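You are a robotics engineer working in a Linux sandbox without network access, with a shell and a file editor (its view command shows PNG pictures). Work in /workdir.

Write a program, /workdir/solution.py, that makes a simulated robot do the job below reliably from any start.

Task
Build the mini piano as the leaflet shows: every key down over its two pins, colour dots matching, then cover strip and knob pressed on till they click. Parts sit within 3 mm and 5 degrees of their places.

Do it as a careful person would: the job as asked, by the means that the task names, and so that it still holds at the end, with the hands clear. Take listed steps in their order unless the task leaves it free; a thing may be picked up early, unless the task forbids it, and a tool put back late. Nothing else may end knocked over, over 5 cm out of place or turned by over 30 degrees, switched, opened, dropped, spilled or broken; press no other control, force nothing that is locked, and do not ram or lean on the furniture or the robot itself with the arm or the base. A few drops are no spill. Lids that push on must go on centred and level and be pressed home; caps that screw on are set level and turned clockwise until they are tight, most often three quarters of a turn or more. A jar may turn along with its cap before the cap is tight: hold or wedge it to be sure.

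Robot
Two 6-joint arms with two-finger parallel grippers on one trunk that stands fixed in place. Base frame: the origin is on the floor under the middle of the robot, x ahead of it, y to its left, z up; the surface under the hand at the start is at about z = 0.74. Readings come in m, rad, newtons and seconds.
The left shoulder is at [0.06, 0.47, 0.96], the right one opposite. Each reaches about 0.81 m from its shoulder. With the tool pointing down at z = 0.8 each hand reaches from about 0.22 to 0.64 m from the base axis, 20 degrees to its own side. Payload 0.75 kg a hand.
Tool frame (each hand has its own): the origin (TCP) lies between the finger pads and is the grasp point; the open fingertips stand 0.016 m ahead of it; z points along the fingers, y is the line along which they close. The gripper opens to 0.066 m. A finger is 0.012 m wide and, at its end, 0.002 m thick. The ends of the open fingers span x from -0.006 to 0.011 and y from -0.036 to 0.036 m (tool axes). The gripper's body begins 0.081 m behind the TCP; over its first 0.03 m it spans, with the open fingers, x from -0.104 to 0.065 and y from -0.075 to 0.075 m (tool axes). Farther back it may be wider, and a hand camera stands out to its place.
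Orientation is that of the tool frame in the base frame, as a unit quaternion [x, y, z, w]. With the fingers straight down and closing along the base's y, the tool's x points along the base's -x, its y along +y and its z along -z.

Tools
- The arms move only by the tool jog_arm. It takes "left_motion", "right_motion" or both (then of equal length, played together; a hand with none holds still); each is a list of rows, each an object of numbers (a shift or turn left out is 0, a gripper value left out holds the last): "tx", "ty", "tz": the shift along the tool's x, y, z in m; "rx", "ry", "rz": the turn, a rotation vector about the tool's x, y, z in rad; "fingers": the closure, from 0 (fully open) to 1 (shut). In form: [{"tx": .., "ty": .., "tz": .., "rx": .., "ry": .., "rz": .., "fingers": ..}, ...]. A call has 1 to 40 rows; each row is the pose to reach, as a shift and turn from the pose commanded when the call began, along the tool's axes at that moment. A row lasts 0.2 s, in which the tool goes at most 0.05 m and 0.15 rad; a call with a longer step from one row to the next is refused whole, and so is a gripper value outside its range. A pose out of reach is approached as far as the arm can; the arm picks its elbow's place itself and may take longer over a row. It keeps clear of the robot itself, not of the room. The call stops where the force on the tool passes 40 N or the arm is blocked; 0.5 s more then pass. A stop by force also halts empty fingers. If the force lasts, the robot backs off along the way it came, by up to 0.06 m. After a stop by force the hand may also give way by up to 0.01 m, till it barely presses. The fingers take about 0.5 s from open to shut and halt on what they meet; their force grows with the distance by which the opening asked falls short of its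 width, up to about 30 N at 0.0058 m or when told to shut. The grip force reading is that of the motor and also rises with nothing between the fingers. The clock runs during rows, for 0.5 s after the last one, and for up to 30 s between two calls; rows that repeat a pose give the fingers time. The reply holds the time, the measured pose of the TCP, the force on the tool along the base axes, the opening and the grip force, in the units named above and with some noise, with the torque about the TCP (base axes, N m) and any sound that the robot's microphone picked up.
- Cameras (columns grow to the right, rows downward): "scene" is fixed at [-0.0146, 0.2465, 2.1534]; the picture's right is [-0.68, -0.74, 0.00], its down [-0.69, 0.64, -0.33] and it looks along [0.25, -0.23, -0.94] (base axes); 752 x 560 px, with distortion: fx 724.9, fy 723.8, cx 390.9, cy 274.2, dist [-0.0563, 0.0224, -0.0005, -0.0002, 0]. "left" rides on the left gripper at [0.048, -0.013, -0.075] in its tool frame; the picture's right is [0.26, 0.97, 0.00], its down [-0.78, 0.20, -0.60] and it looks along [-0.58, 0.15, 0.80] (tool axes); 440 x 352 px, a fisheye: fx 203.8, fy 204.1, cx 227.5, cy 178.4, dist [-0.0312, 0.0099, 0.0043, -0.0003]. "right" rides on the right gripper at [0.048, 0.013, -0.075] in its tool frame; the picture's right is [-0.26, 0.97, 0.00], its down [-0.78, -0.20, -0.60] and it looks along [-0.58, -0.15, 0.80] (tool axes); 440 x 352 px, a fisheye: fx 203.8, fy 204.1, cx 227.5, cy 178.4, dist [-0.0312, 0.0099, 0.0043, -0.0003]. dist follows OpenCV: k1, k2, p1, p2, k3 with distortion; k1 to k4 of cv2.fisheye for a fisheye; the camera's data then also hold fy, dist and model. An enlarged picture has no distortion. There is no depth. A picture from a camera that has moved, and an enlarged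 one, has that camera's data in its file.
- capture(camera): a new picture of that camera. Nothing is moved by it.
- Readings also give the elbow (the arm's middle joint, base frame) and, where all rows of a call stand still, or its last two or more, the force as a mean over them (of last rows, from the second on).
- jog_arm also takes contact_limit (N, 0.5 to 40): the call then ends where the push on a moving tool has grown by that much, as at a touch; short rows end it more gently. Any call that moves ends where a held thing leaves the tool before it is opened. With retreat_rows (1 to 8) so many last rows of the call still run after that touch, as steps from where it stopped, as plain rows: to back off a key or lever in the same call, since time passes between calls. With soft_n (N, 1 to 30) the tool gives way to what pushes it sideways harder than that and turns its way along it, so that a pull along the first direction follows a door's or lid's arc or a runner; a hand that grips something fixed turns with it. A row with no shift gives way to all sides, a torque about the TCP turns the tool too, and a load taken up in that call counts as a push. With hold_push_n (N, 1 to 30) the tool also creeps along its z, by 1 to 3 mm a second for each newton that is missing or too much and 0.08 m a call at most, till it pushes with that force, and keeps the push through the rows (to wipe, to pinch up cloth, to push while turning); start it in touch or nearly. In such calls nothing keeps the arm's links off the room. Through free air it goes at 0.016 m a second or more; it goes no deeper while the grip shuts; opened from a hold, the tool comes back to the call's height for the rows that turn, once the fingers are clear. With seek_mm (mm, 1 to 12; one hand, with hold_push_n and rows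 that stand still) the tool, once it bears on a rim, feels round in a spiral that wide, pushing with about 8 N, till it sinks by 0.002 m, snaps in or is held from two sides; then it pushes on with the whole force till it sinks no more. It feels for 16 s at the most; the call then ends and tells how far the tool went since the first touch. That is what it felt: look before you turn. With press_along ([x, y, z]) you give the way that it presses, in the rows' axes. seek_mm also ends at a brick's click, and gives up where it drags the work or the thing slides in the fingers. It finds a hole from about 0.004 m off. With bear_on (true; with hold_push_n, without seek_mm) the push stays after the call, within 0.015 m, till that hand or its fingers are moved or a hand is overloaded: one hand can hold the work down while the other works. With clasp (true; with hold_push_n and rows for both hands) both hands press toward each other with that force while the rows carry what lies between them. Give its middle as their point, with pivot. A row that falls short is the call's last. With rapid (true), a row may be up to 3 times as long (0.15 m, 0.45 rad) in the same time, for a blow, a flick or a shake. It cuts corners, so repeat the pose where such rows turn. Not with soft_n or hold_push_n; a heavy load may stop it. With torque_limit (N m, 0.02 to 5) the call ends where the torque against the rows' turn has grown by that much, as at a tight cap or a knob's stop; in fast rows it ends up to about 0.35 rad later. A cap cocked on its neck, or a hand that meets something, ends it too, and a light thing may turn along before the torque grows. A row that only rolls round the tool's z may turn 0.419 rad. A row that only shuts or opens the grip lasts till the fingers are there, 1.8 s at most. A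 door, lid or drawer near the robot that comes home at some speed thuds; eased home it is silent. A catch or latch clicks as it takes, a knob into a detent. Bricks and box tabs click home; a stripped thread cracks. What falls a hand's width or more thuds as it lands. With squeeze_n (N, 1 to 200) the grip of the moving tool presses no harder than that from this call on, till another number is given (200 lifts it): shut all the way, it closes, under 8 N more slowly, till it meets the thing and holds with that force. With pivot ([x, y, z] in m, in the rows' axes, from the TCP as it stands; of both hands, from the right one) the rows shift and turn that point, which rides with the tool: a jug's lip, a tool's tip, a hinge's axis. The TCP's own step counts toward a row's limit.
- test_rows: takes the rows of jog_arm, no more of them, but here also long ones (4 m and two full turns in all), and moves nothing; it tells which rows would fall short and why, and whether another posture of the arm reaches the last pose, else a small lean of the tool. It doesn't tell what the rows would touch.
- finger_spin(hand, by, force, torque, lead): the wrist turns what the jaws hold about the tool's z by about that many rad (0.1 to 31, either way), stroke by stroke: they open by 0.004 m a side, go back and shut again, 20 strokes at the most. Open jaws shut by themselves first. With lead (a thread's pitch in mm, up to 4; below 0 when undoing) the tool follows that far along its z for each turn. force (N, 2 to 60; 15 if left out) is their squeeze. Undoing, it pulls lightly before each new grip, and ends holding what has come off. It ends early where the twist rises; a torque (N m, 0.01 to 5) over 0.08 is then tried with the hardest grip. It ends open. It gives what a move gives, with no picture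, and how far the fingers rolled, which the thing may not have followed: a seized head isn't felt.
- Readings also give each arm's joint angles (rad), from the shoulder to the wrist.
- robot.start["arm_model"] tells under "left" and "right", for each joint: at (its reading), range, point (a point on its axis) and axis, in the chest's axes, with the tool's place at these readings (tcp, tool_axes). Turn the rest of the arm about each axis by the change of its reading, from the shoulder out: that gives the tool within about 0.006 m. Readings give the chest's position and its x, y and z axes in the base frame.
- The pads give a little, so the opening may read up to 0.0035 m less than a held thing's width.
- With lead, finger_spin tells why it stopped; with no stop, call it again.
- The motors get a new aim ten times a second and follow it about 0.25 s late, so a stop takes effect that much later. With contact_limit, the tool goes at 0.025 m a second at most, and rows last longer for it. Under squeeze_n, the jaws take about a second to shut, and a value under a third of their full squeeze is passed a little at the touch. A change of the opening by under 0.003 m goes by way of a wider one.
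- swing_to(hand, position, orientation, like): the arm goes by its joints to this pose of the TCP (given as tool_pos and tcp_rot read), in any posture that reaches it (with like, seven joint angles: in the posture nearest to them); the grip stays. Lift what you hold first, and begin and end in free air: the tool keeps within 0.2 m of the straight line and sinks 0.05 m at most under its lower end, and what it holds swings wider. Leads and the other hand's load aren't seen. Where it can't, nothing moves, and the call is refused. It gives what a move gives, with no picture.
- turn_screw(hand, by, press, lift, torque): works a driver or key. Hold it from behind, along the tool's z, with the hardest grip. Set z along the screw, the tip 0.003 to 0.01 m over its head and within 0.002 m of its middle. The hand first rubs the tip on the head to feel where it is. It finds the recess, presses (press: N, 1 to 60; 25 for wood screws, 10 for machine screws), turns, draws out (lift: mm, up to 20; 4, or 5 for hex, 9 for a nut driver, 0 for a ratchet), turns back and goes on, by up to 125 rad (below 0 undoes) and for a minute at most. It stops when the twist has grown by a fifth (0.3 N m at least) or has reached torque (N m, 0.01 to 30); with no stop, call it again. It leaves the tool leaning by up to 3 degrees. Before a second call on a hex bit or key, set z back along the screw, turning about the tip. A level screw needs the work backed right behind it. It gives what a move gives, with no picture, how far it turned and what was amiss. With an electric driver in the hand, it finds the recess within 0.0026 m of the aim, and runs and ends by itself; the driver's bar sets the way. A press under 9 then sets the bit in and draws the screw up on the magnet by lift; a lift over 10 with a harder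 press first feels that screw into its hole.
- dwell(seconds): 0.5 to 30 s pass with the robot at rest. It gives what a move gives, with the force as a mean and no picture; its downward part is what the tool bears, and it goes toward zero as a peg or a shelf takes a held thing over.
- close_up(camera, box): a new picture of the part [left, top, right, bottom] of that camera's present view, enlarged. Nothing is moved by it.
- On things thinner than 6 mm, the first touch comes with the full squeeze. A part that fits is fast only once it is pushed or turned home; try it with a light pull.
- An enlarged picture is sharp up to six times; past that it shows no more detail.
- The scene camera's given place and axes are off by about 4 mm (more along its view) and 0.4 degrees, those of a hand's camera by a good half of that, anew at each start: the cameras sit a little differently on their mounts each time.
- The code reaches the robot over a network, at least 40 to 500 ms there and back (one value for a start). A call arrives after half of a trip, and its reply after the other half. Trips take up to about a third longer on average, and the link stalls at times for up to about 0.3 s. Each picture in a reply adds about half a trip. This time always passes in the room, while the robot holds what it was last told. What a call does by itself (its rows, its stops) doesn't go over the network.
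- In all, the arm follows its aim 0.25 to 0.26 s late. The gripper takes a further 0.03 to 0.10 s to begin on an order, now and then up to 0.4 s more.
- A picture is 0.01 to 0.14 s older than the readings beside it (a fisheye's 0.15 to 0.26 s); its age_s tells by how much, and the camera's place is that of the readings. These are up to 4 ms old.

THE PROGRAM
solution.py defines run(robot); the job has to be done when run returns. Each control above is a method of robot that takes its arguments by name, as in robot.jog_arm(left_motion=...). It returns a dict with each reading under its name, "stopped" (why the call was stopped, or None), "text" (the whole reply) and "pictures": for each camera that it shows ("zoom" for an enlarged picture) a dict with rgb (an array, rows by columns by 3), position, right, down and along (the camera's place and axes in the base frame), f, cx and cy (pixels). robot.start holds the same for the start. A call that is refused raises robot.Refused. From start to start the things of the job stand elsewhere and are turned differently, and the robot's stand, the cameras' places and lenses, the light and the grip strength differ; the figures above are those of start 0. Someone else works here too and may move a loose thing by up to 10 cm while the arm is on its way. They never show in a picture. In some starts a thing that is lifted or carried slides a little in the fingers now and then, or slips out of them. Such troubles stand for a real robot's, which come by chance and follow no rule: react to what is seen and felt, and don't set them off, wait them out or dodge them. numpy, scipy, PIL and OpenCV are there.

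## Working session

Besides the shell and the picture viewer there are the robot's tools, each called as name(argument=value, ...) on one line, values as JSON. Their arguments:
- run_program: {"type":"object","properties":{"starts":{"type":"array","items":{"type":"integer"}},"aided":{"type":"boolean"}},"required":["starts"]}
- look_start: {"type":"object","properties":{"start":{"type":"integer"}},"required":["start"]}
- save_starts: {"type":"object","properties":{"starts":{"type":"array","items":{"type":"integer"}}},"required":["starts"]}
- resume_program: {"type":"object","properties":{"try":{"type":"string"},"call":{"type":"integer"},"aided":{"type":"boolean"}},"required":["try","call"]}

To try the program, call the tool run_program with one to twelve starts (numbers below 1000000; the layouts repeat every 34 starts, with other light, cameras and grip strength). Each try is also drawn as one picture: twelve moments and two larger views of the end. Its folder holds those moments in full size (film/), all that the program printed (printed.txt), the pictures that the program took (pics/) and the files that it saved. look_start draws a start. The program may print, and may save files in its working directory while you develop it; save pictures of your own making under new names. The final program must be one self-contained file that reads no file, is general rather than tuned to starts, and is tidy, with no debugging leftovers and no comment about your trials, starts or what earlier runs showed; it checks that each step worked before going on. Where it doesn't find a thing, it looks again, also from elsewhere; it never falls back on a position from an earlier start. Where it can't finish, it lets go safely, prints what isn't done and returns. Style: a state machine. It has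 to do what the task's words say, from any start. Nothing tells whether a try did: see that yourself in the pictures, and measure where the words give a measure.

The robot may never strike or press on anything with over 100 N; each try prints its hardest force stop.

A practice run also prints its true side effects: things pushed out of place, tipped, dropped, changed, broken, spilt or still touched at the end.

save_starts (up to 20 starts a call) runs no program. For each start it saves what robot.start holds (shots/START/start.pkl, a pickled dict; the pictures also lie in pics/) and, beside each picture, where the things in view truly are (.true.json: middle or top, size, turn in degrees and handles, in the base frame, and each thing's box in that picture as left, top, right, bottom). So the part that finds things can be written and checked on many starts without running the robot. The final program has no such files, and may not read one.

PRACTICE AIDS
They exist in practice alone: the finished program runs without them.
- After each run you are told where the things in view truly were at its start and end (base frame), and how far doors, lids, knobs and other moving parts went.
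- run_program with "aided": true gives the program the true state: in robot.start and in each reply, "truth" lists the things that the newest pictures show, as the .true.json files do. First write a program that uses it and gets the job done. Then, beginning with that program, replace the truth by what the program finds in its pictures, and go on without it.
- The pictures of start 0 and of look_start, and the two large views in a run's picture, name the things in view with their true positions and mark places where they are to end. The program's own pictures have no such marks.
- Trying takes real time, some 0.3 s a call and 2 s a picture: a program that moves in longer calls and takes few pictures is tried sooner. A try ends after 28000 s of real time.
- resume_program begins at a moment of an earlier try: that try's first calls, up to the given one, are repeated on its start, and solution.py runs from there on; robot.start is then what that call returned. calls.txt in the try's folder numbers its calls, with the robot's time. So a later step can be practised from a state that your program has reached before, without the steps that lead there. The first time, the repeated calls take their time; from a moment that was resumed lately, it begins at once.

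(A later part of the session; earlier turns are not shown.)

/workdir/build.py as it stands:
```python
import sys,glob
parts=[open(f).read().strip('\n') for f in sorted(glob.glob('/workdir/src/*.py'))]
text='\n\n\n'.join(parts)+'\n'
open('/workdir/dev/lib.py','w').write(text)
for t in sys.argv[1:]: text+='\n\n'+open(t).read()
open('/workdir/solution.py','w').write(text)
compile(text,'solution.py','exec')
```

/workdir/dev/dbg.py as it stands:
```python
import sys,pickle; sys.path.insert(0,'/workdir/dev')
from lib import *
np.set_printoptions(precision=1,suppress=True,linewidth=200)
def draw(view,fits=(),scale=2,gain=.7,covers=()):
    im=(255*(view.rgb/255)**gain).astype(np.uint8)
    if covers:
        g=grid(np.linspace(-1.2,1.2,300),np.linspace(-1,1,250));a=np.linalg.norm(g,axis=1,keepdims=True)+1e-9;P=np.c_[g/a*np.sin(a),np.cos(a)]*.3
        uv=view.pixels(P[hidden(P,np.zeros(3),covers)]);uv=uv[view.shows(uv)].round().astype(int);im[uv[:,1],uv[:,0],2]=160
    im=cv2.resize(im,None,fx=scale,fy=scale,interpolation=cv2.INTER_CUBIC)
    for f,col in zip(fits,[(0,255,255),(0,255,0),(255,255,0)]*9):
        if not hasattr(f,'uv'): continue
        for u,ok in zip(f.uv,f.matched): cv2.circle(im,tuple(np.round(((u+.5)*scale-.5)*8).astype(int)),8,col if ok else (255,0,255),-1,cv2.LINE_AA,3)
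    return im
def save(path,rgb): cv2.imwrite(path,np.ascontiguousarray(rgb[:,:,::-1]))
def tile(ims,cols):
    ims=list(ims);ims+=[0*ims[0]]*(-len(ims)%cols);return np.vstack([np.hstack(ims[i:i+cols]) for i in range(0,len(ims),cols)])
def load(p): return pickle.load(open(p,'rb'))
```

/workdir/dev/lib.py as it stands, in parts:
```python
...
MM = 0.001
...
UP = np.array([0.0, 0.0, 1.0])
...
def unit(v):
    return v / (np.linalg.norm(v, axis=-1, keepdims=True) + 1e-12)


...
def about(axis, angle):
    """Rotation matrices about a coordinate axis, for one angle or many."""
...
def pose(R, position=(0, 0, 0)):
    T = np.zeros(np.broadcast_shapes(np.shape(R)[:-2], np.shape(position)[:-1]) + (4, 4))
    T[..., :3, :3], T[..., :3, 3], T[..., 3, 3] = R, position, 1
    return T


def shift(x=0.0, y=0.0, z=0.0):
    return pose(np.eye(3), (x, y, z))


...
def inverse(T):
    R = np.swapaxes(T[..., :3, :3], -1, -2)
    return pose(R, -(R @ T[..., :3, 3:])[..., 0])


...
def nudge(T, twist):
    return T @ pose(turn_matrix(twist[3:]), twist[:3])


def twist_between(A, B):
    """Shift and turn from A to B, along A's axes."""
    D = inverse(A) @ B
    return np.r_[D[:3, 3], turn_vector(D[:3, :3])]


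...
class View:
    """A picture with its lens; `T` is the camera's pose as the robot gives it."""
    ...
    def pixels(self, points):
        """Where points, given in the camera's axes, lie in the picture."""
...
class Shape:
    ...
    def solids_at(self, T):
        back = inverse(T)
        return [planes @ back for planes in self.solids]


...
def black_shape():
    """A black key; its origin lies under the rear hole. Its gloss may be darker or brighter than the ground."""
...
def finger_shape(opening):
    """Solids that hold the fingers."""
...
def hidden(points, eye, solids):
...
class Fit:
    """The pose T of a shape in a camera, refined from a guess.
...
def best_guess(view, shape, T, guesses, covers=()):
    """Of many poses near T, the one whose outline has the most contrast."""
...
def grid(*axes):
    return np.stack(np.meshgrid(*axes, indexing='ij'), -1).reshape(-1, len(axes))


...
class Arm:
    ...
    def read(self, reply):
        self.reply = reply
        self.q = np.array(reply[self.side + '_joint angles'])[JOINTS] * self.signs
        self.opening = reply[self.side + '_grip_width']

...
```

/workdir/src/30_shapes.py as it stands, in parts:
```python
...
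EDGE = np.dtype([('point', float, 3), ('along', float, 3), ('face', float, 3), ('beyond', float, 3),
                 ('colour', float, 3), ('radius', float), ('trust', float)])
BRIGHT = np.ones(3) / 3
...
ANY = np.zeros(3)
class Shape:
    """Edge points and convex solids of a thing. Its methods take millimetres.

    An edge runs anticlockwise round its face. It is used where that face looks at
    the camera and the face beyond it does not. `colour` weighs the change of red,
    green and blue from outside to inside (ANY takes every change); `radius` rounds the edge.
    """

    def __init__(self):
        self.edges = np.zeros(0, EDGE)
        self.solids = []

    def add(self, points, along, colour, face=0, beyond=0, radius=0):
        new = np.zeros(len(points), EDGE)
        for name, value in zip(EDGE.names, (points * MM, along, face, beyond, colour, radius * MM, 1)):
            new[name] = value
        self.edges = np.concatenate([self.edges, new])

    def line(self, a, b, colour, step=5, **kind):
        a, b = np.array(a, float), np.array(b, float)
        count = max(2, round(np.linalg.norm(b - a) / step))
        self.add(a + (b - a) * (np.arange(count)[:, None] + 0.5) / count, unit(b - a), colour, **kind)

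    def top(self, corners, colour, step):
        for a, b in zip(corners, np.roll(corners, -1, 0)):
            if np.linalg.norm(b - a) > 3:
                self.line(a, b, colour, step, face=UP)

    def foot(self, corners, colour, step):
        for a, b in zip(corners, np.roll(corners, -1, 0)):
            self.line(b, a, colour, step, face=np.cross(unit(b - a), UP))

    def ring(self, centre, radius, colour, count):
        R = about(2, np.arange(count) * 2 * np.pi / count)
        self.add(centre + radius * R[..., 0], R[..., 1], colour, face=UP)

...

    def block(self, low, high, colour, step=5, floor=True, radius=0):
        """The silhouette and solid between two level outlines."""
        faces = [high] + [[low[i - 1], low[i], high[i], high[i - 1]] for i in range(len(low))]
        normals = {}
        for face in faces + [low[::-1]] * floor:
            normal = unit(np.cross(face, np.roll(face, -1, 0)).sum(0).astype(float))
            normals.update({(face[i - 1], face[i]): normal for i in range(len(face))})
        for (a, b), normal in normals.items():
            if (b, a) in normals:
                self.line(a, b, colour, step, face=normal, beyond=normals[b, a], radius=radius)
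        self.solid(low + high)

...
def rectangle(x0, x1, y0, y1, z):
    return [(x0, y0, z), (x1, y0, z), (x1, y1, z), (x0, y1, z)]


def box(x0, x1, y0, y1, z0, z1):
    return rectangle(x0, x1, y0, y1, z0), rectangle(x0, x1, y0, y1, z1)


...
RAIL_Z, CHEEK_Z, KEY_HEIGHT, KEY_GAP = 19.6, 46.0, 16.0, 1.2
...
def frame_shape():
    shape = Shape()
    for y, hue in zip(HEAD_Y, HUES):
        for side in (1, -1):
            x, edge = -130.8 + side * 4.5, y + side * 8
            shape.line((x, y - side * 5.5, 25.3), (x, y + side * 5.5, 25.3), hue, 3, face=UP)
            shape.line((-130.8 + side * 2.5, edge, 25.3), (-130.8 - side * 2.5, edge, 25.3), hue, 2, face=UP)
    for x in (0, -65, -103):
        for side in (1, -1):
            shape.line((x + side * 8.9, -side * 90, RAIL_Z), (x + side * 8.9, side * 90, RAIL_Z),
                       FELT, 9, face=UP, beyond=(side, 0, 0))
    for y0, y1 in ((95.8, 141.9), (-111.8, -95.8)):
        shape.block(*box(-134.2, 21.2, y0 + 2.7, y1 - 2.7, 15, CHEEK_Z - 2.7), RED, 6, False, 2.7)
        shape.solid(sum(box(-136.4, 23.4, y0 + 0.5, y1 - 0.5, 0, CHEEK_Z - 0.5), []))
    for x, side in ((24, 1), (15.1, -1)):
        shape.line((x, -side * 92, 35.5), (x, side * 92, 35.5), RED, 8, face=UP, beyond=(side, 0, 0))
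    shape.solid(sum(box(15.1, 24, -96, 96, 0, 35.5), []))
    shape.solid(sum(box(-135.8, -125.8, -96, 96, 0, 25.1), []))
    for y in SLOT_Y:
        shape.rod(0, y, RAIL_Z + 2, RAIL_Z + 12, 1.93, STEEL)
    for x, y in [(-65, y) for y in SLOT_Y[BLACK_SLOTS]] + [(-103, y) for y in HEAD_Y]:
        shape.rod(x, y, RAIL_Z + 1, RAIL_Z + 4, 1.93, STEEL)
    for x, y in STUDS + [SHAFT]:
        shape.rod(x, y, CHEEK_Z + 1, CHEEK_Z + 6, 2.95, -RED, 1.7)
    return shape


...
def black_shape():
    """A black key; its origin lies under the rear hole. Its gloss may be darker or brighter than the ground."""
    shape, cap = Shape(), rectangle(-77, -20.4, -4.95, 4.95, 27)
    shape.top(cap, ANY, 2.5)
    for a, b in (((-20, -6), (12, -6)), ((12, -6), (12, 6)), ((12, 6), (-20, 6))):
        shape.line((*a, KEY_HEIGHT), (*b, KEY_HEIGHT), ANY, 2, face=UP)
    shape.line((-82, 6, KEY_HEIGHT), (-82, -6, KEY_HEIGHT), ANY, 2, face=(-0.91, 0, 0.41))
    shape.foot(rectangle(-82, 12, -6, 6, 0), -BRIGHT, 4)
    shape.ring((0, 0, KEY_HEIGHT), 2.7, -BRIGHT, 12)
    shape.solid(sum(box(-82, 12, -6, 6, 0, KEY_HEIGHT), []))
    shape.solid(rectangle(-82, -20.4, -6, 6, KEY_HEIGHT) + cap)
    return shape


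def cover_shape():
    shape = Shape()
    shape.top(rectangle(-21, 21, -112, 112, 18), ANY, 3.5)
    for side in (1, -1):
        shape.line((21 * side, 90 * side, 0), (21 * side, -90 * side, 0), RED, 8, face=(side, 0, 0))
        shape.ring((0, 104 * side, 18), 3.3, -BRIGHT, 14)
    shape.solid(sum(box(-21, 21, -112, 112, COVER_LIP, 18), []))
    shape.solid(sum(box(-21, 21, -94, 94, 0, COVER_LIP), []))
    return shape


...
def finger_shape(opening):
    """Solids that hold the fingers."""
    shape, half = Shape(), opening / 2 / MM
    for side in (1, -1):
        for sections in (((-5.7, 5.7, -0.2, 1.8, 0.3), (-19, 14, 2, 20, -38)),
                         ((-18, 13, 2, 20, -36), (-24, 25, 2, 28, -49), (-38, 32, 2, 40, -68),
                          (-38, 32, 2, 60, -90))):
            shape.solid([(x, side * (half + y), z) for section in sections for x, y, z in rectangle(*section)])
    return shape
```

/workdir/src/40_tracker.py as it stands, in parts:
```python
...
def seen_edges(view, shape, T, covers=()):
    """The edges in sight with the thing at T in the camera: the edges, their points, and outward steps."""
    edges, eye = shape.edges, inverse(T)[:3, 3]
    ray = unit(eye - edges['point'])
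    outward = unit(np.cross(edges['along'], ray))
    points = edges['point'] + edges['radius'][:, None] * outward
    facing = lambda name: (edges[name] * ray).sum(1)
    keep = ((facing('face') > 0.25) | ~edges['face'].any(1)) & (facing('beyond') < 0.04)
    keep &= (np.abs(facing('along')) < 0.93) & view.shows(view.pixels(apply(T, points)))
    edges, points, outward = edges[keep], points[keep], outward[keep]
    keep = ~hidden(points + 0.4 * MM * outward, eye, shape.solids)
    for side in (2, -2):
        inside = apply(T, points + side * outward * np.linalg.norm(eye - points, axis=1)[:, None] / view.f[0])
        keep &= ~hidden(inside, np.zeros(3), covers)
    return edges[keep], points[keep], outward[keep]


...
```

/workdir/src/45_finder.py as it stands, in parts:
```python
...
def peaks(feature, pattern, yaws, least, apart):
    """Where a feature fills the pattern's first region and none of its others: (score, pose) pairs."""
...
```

View /workdir/tmp/b.png

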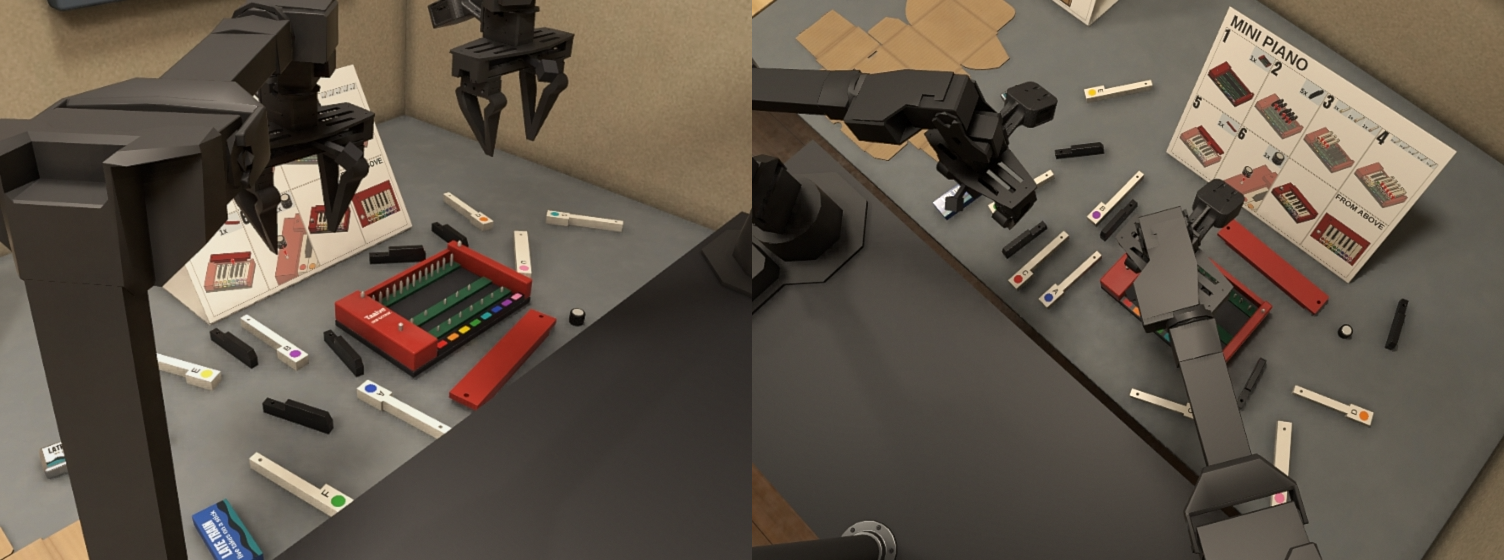

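```bash
cd /workdir
cat > tmp/bk.py <<'E'
import sys; sys.path.insert(0,'/workdir/dev')
from dbg import *
st,log=load('runs/013_start4/log.pkl');F=load('runs/013_start4/fits.pkl');mount=inverse(F[0][3]);B=black_shape();ims=[]
rng=np.random.default_rng(0)
for i,ref in [(16,16),(18,18),(23,23),(26,26),(28,26),(38,26),(46,46),(53,53),(57,53),(59,53),(61,53),(63,53)]:
    v=View(log[i][2]['pictures']['right']);op=[l[2]['right_grip_width'] for l in log[:i] if 'right_grip_width' in l[2]][-1]
    cov=finger_shape(op).solids_at(inverse(mount));T0=[f[3] for f in F if f[0]==ref][0];held=op<.02
    res=[]
    for k in range(4):
        T=nudge(T0,np.r_[rng.uniform(-.005,.005),0,rng.uniform(-.003,.003),0,rng.uniform(-.05,.05)*held,0])
        c=shift(-.045,0,.01);G=grid(np.arange(-8,8.1,1)*MM,np.arange(-5,5.1,1)*MM,np.arange(-5,6)*.02*held)
        T=best_guess(v,B,T,T@c@pose(about(1,G[:,2]),np.c_[G[:,0],0*G[:,0],G[:,1]])@inverse(c),cov)
        f=Fit(v,B,T,cov,spread=(.002,.001,.002,.01,.02,.01),reaches=(3,2.5,2));res.append(np.r_[twist_between(T0,f.T)*1e3,f.share*100])
    print(i,np.mean(res,0),np.std(res,0)[[0,2,4]]);ims.append(draw(v,[f],2)[30:560,300:620])
save('tmp/a.png',tile(ims,6))
E
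python3 tmp/bk.py
```

```text
16 [-1.9  0.4  2.4  1.5  4.9  6.  43.7] [0.1 0.1 0.9]
18 [ -0.2  -0.1   0.2  -9.6  10.8 -39.8  82.3] [0.1 0.1 1.9]
23 [ -0.9   0.6   3.   -2.6 -10.9   2.   94.7] [ 0.2  0.9 10.6]
26 [-3.5  0.4  2.6 -1.6 -3.9 -2.7 93.5] [0.2 0.9 9.3]
28 [-3.6  0.4  1.7 -1.9  4.7 -3.2 84.3] [0.  0.2 2.2]
38 [ -2.9   0.1   0.7  -0.3 -10.1  -0.1  84.9] [0.1 0.5 5.1]
46 [-1.3 -0.5 -1.2 -5.1 35.4 -4.3 73.8] [0.  0.1 0.7]
53 [ -0.2  -0.1  -3.5 -10.4  13.9  -7.3  83.8] [0.2 0.2 6.6]
57 [ 0.  -0.2 -3.4 -5.5  2.7 -8.6 83.1] [ 0.3  0.4 10.9]
59 [  0.3  -0.3  -3.6  -8.1 -20.4 -13.   88.1] [ 0.3  1.  21.2]
61 [  0.6  -0.3  -4.3  -8.7 -11.7 -13.1  88.7] [0.2 0.3 7.4]
63 [  0.1  -0.3  -3.9  -6.5 -16.8 -14.8  87.5] [ 0.2  0.9 15.8]
```

View /workdir/tmp/a.png

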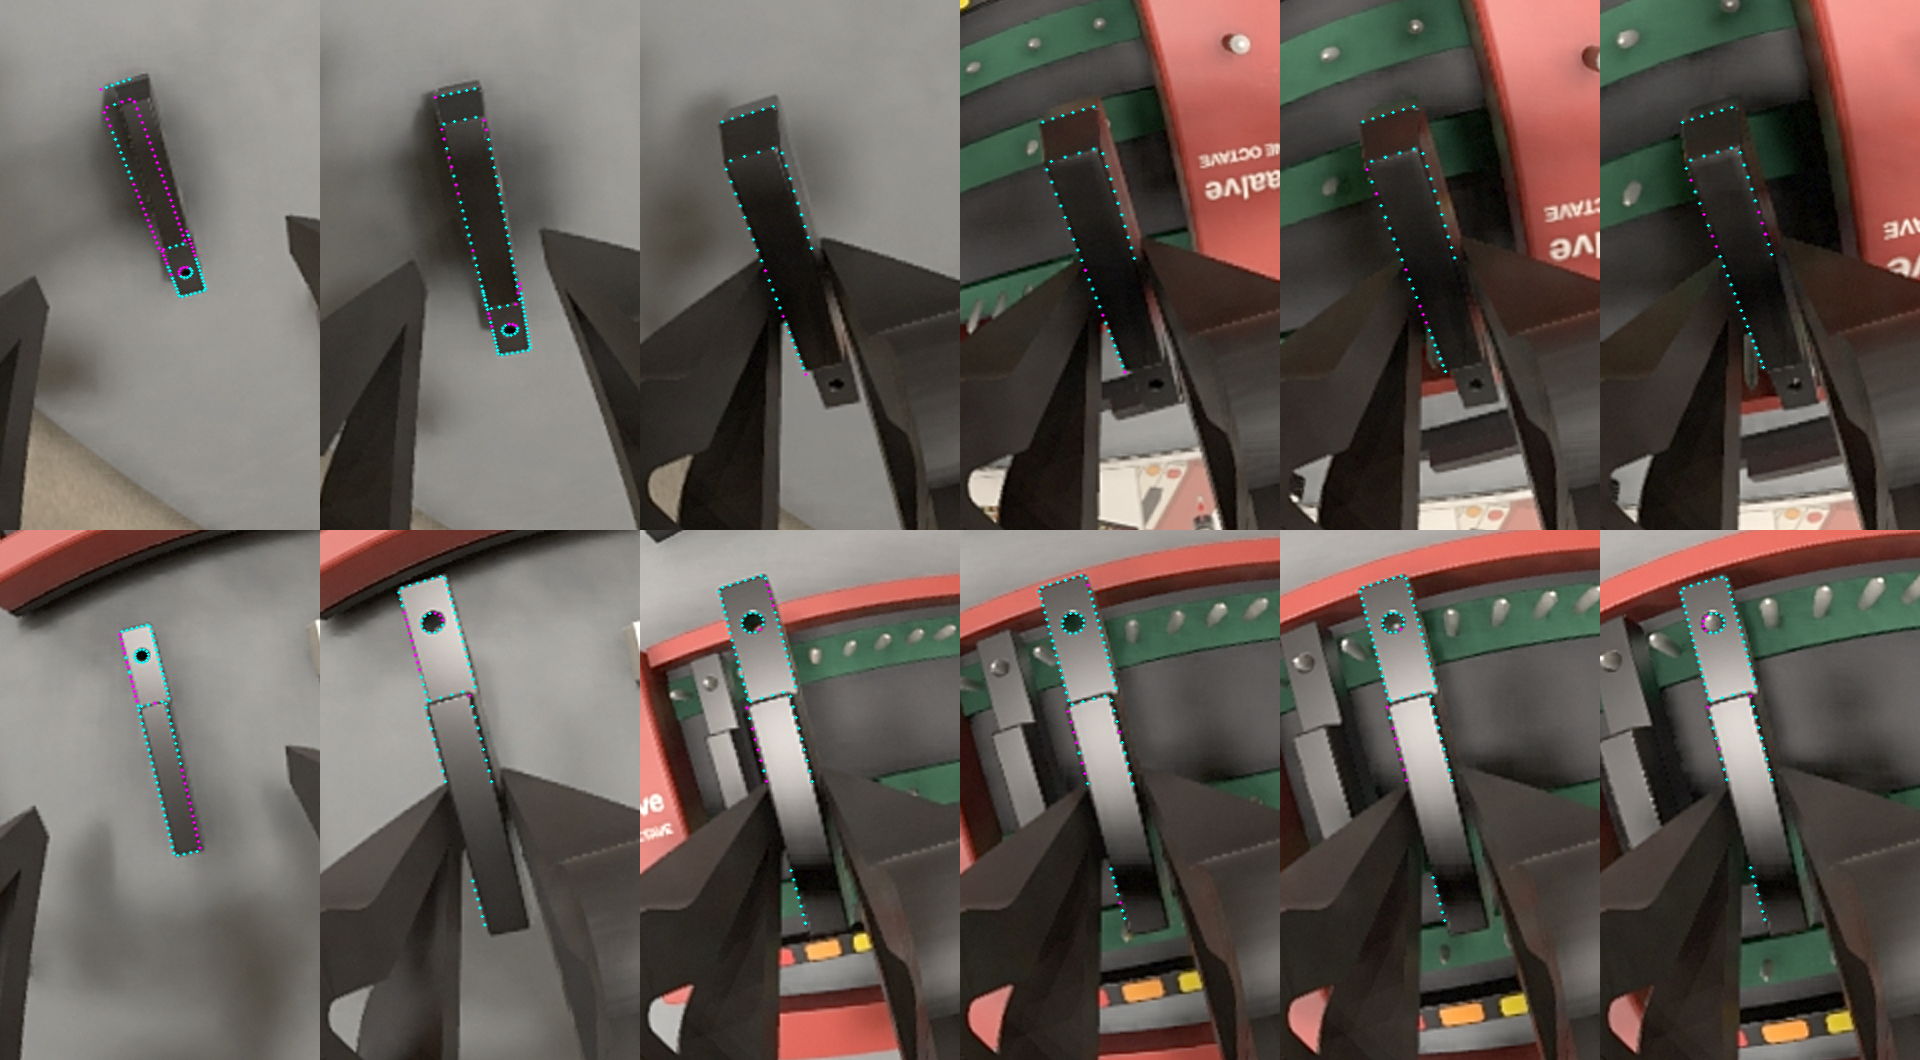

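```bash
cd /workdir && cat > tmp/fm.py <<'E'
import sys; sys.path.insert(0,'/workdir/dev')
from dbg import *
st,log=load('runs/013_start4/log.pkl');F=load('runs/013_start4/fits.pkl');mount=inverse(F[0][3]);ims=[]
print(mount[:3,3]*1e3)
for i in (23,78,16):
    v=View(log[i][2]['pictures']['right']);op=[l[2]['right_grip_width'] for l in log[:i] if 'right_grip_width' in l[2]][-1]
    im=draw(v,[],2,.5);g=grid(np.linspace(-1.2,1.2,900),np.linspace(-1,1,750));a=np.linalg.norm(g,axis=1,keepdims=True)+1e-9;P=np.c_[g/a*np.sin(a),np.cos(a)]*.3
    for k,sol in enumerate(finger_shape(op).solids_at(inverse(mount))):
        uv=(v.pixels(P[hidden(P,np.zeros(3),[sol])])*2+.5).round().astype(int);m=np.zeros(im.shape[:2],np.uint8);ok=(uv>=0).all(1)&(uv<m.shape[::-1]).all(1);m[uv[ok,1],uv[ok,0]]=1
        m=cv2.morphologyEx(m,cv2.MORPH_CLOSE,np.ones((3,3)));cv2.drawContours(im,cv2.findContours(m,0,1)[0],-1,[(0,255,0),(255,255,0),(0,255,255)][k%3],1)
    ims.append(im[200:,100:780] if i!=16 else im[200:,100:780])
save('tmp/a.png',tile(ims,3))
E
python3 tmp/fm.py
```

```text
[ 46.2  10.8 -91. ]
```

View /workdir/tmp/a.png

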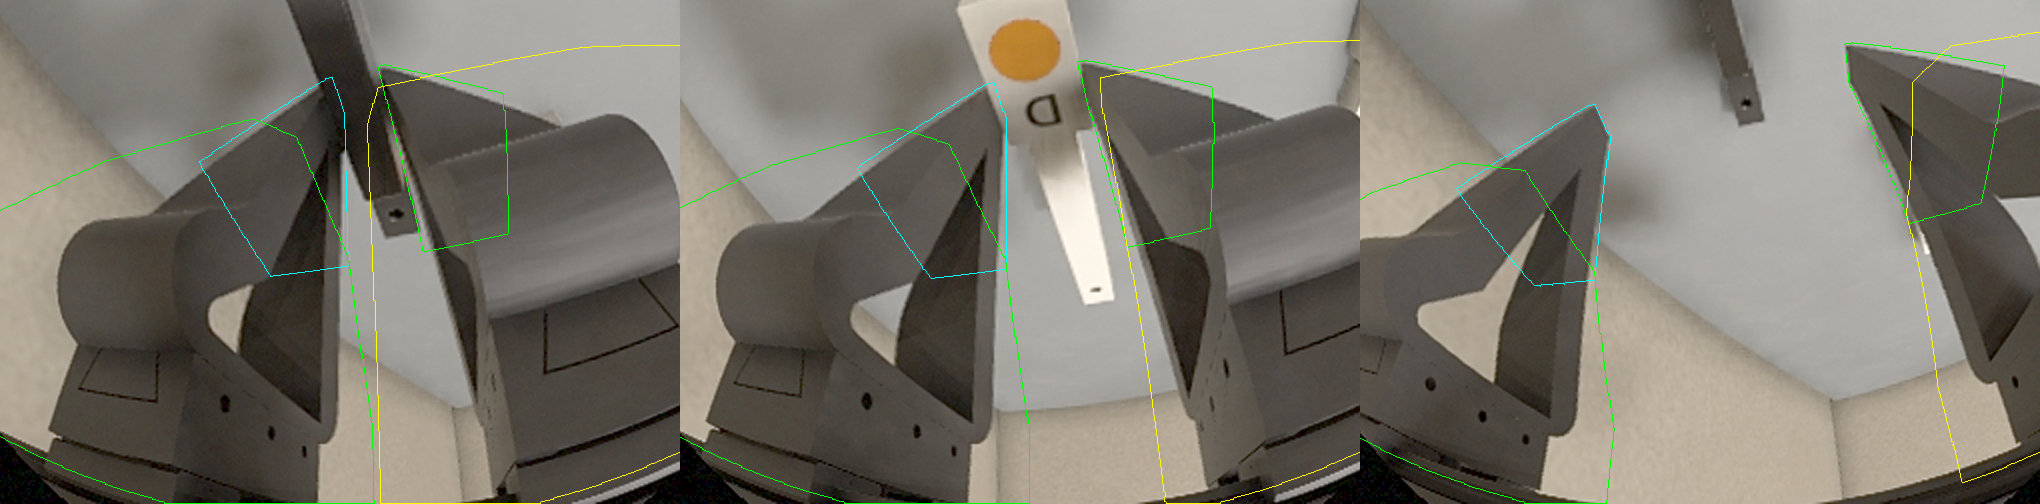

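```bash
cd /workdir && python3 - <<'E'
import re
p='src/30_shapes.py';s=open(p).read()
s=s.replace("""('radius', float), ('trust', float)])""","""('radius', float), ('least', float), ('trust', float)])""")
s=s.replace("""    An edge runs anticlockwise round its face. It is used where that face looks at
    the camera and the face beyond it does not. `colour` weighs the change of red,
    green and blue from outside to inside (ANY takes every change); `radius` rounds the edge.""",
"""    An edge runs anticlockwise round its face. It is used where that face looks at the camera,
    by a cosine of `least`, and the face beyond it does not. `colour` weighs the change of red,
    green and blue from outside to inside (ANY takes every change); `radius` rounds the edge.""")
s=s.replace("def add(self, points, along, colour, face=0, beyond=0, radius=0):","def add(self, points, along, colour, face=0, beyond=0, radius=0, least=0.25):")
s=s.replace("colour, radius * MM, 1)):","colour, radius * MM, least, 1)):")
s=s.replace("""    def foot(self, corners, colour, step):
        for a, b in zip(corners, np.roll(corners, -1, 0)):
            self.line(b, a, colour, step, face=np.cross(unit(b - a), UP))

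""","")
s=s.replace("def block(self, low, high, colour, step=5, floor=True, radius=0):","def block(self, low, high, colour, step=5, floor=True, **kind):")
s=s.replace("beyond=normals[b, a], radius=radius)","beyond=normals[b, a], **kind)")
s=s.replace("RED, 6, False, 2.7)","RED, 6, False, radius=2.7)")
a=s.index("    shape.top(cap, ANY, 2.5)");b=s.index("def cover_shape")
s=s[:a]+"""    shape.block(*box(-82, 12, -6, 6, 0, KEY_HEIGHT), ANY, 3, least=0.03)
    shape.block(rectangle(-82, -20.4, -6, 6, KEY_HEIGHT), cap, ANY, 3, False, least=0.03)
    shape.top(cap, ANY, 4)
    shape.top(rectangle(-30, 12, -6, 6, KEY_HEIGHT), ANY, 3)
    shape.ring((0, 0, KEY_HEIGHT), 2.7, -BRIGHT, 12)
    return shape


"""+s[b:]
s=s.replace("""((-18, 13, 2, 20, -36), (-24, 25, 2, 28, -49), (-38, 32, 2, 40, -68),
                          (-38, 32, 2, 60, -90))""","""((-18, 13, 2, 20, -36), (-24, 22, 4.5, 28, -49), (-38, 25, 7, 40, -68),
                          (-38, 25, 9, 60, -90))""")
open(p,'w').write(s)
p='src/40_tracker.py';s=open(p).read()
s=s.replace("facing('face') > 0.25","facing('face') > edges['least']")
open(p,'w').write(s)
E
python3 build.py && python3 tmp/bk.py
```

```text
16 [ 0.1  0.3 -0.3  3.2 -2.2 -9.3 53.1] [0.  0.1 0.5]
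18 [  0.5  -0.2  -0.4 -10.4  -8.2 -30.1  78.3] [0.  0.  0.3]
23 [  0.2   0.1   0.8 -11.9 -20.8   8.8  81.5] [0. 0. 1.]
26 [ -2.8   0.4   1.8   0.3 -10.4  -0.4  83.3] [0.  0.  0.9]
28 [ -2.7   0.1   0.8  -4.2 -10.7  -4.9  82.9] [0.1 0.  3.2]
38 [ -2.4   0.    1.3   7.1 -36.5  -2.8  75.9] [0.  0.  1.3]
46 [-0.8 -0.5 -3.3 -8.1 23.  -8.8 90. ] [ 0.1  0.7 20.1]
53 [-1.  -0.1 -1.7 -5.9 27.8  0.9 64.9] [ 0.   0.5 17.6]
57 [-0.7 -0.2 -1.8 10.2 23.9 -2.1 78.3] [0.  0.  0.5]
59 [-1.  -0.4 -1.4  7.6 25.  -4.4 84.4] [ 0.1  0.6 19.1]
61 [  0.4  -0.1  -4.    5.9  -7.9 -12.5  84.4] [ 0.9  1.3 27.6]
63 [-1.3 -0.6 -0.8  6.4 15.7 -4.8 81.4] [ 0.3  0.6 23.2]
```

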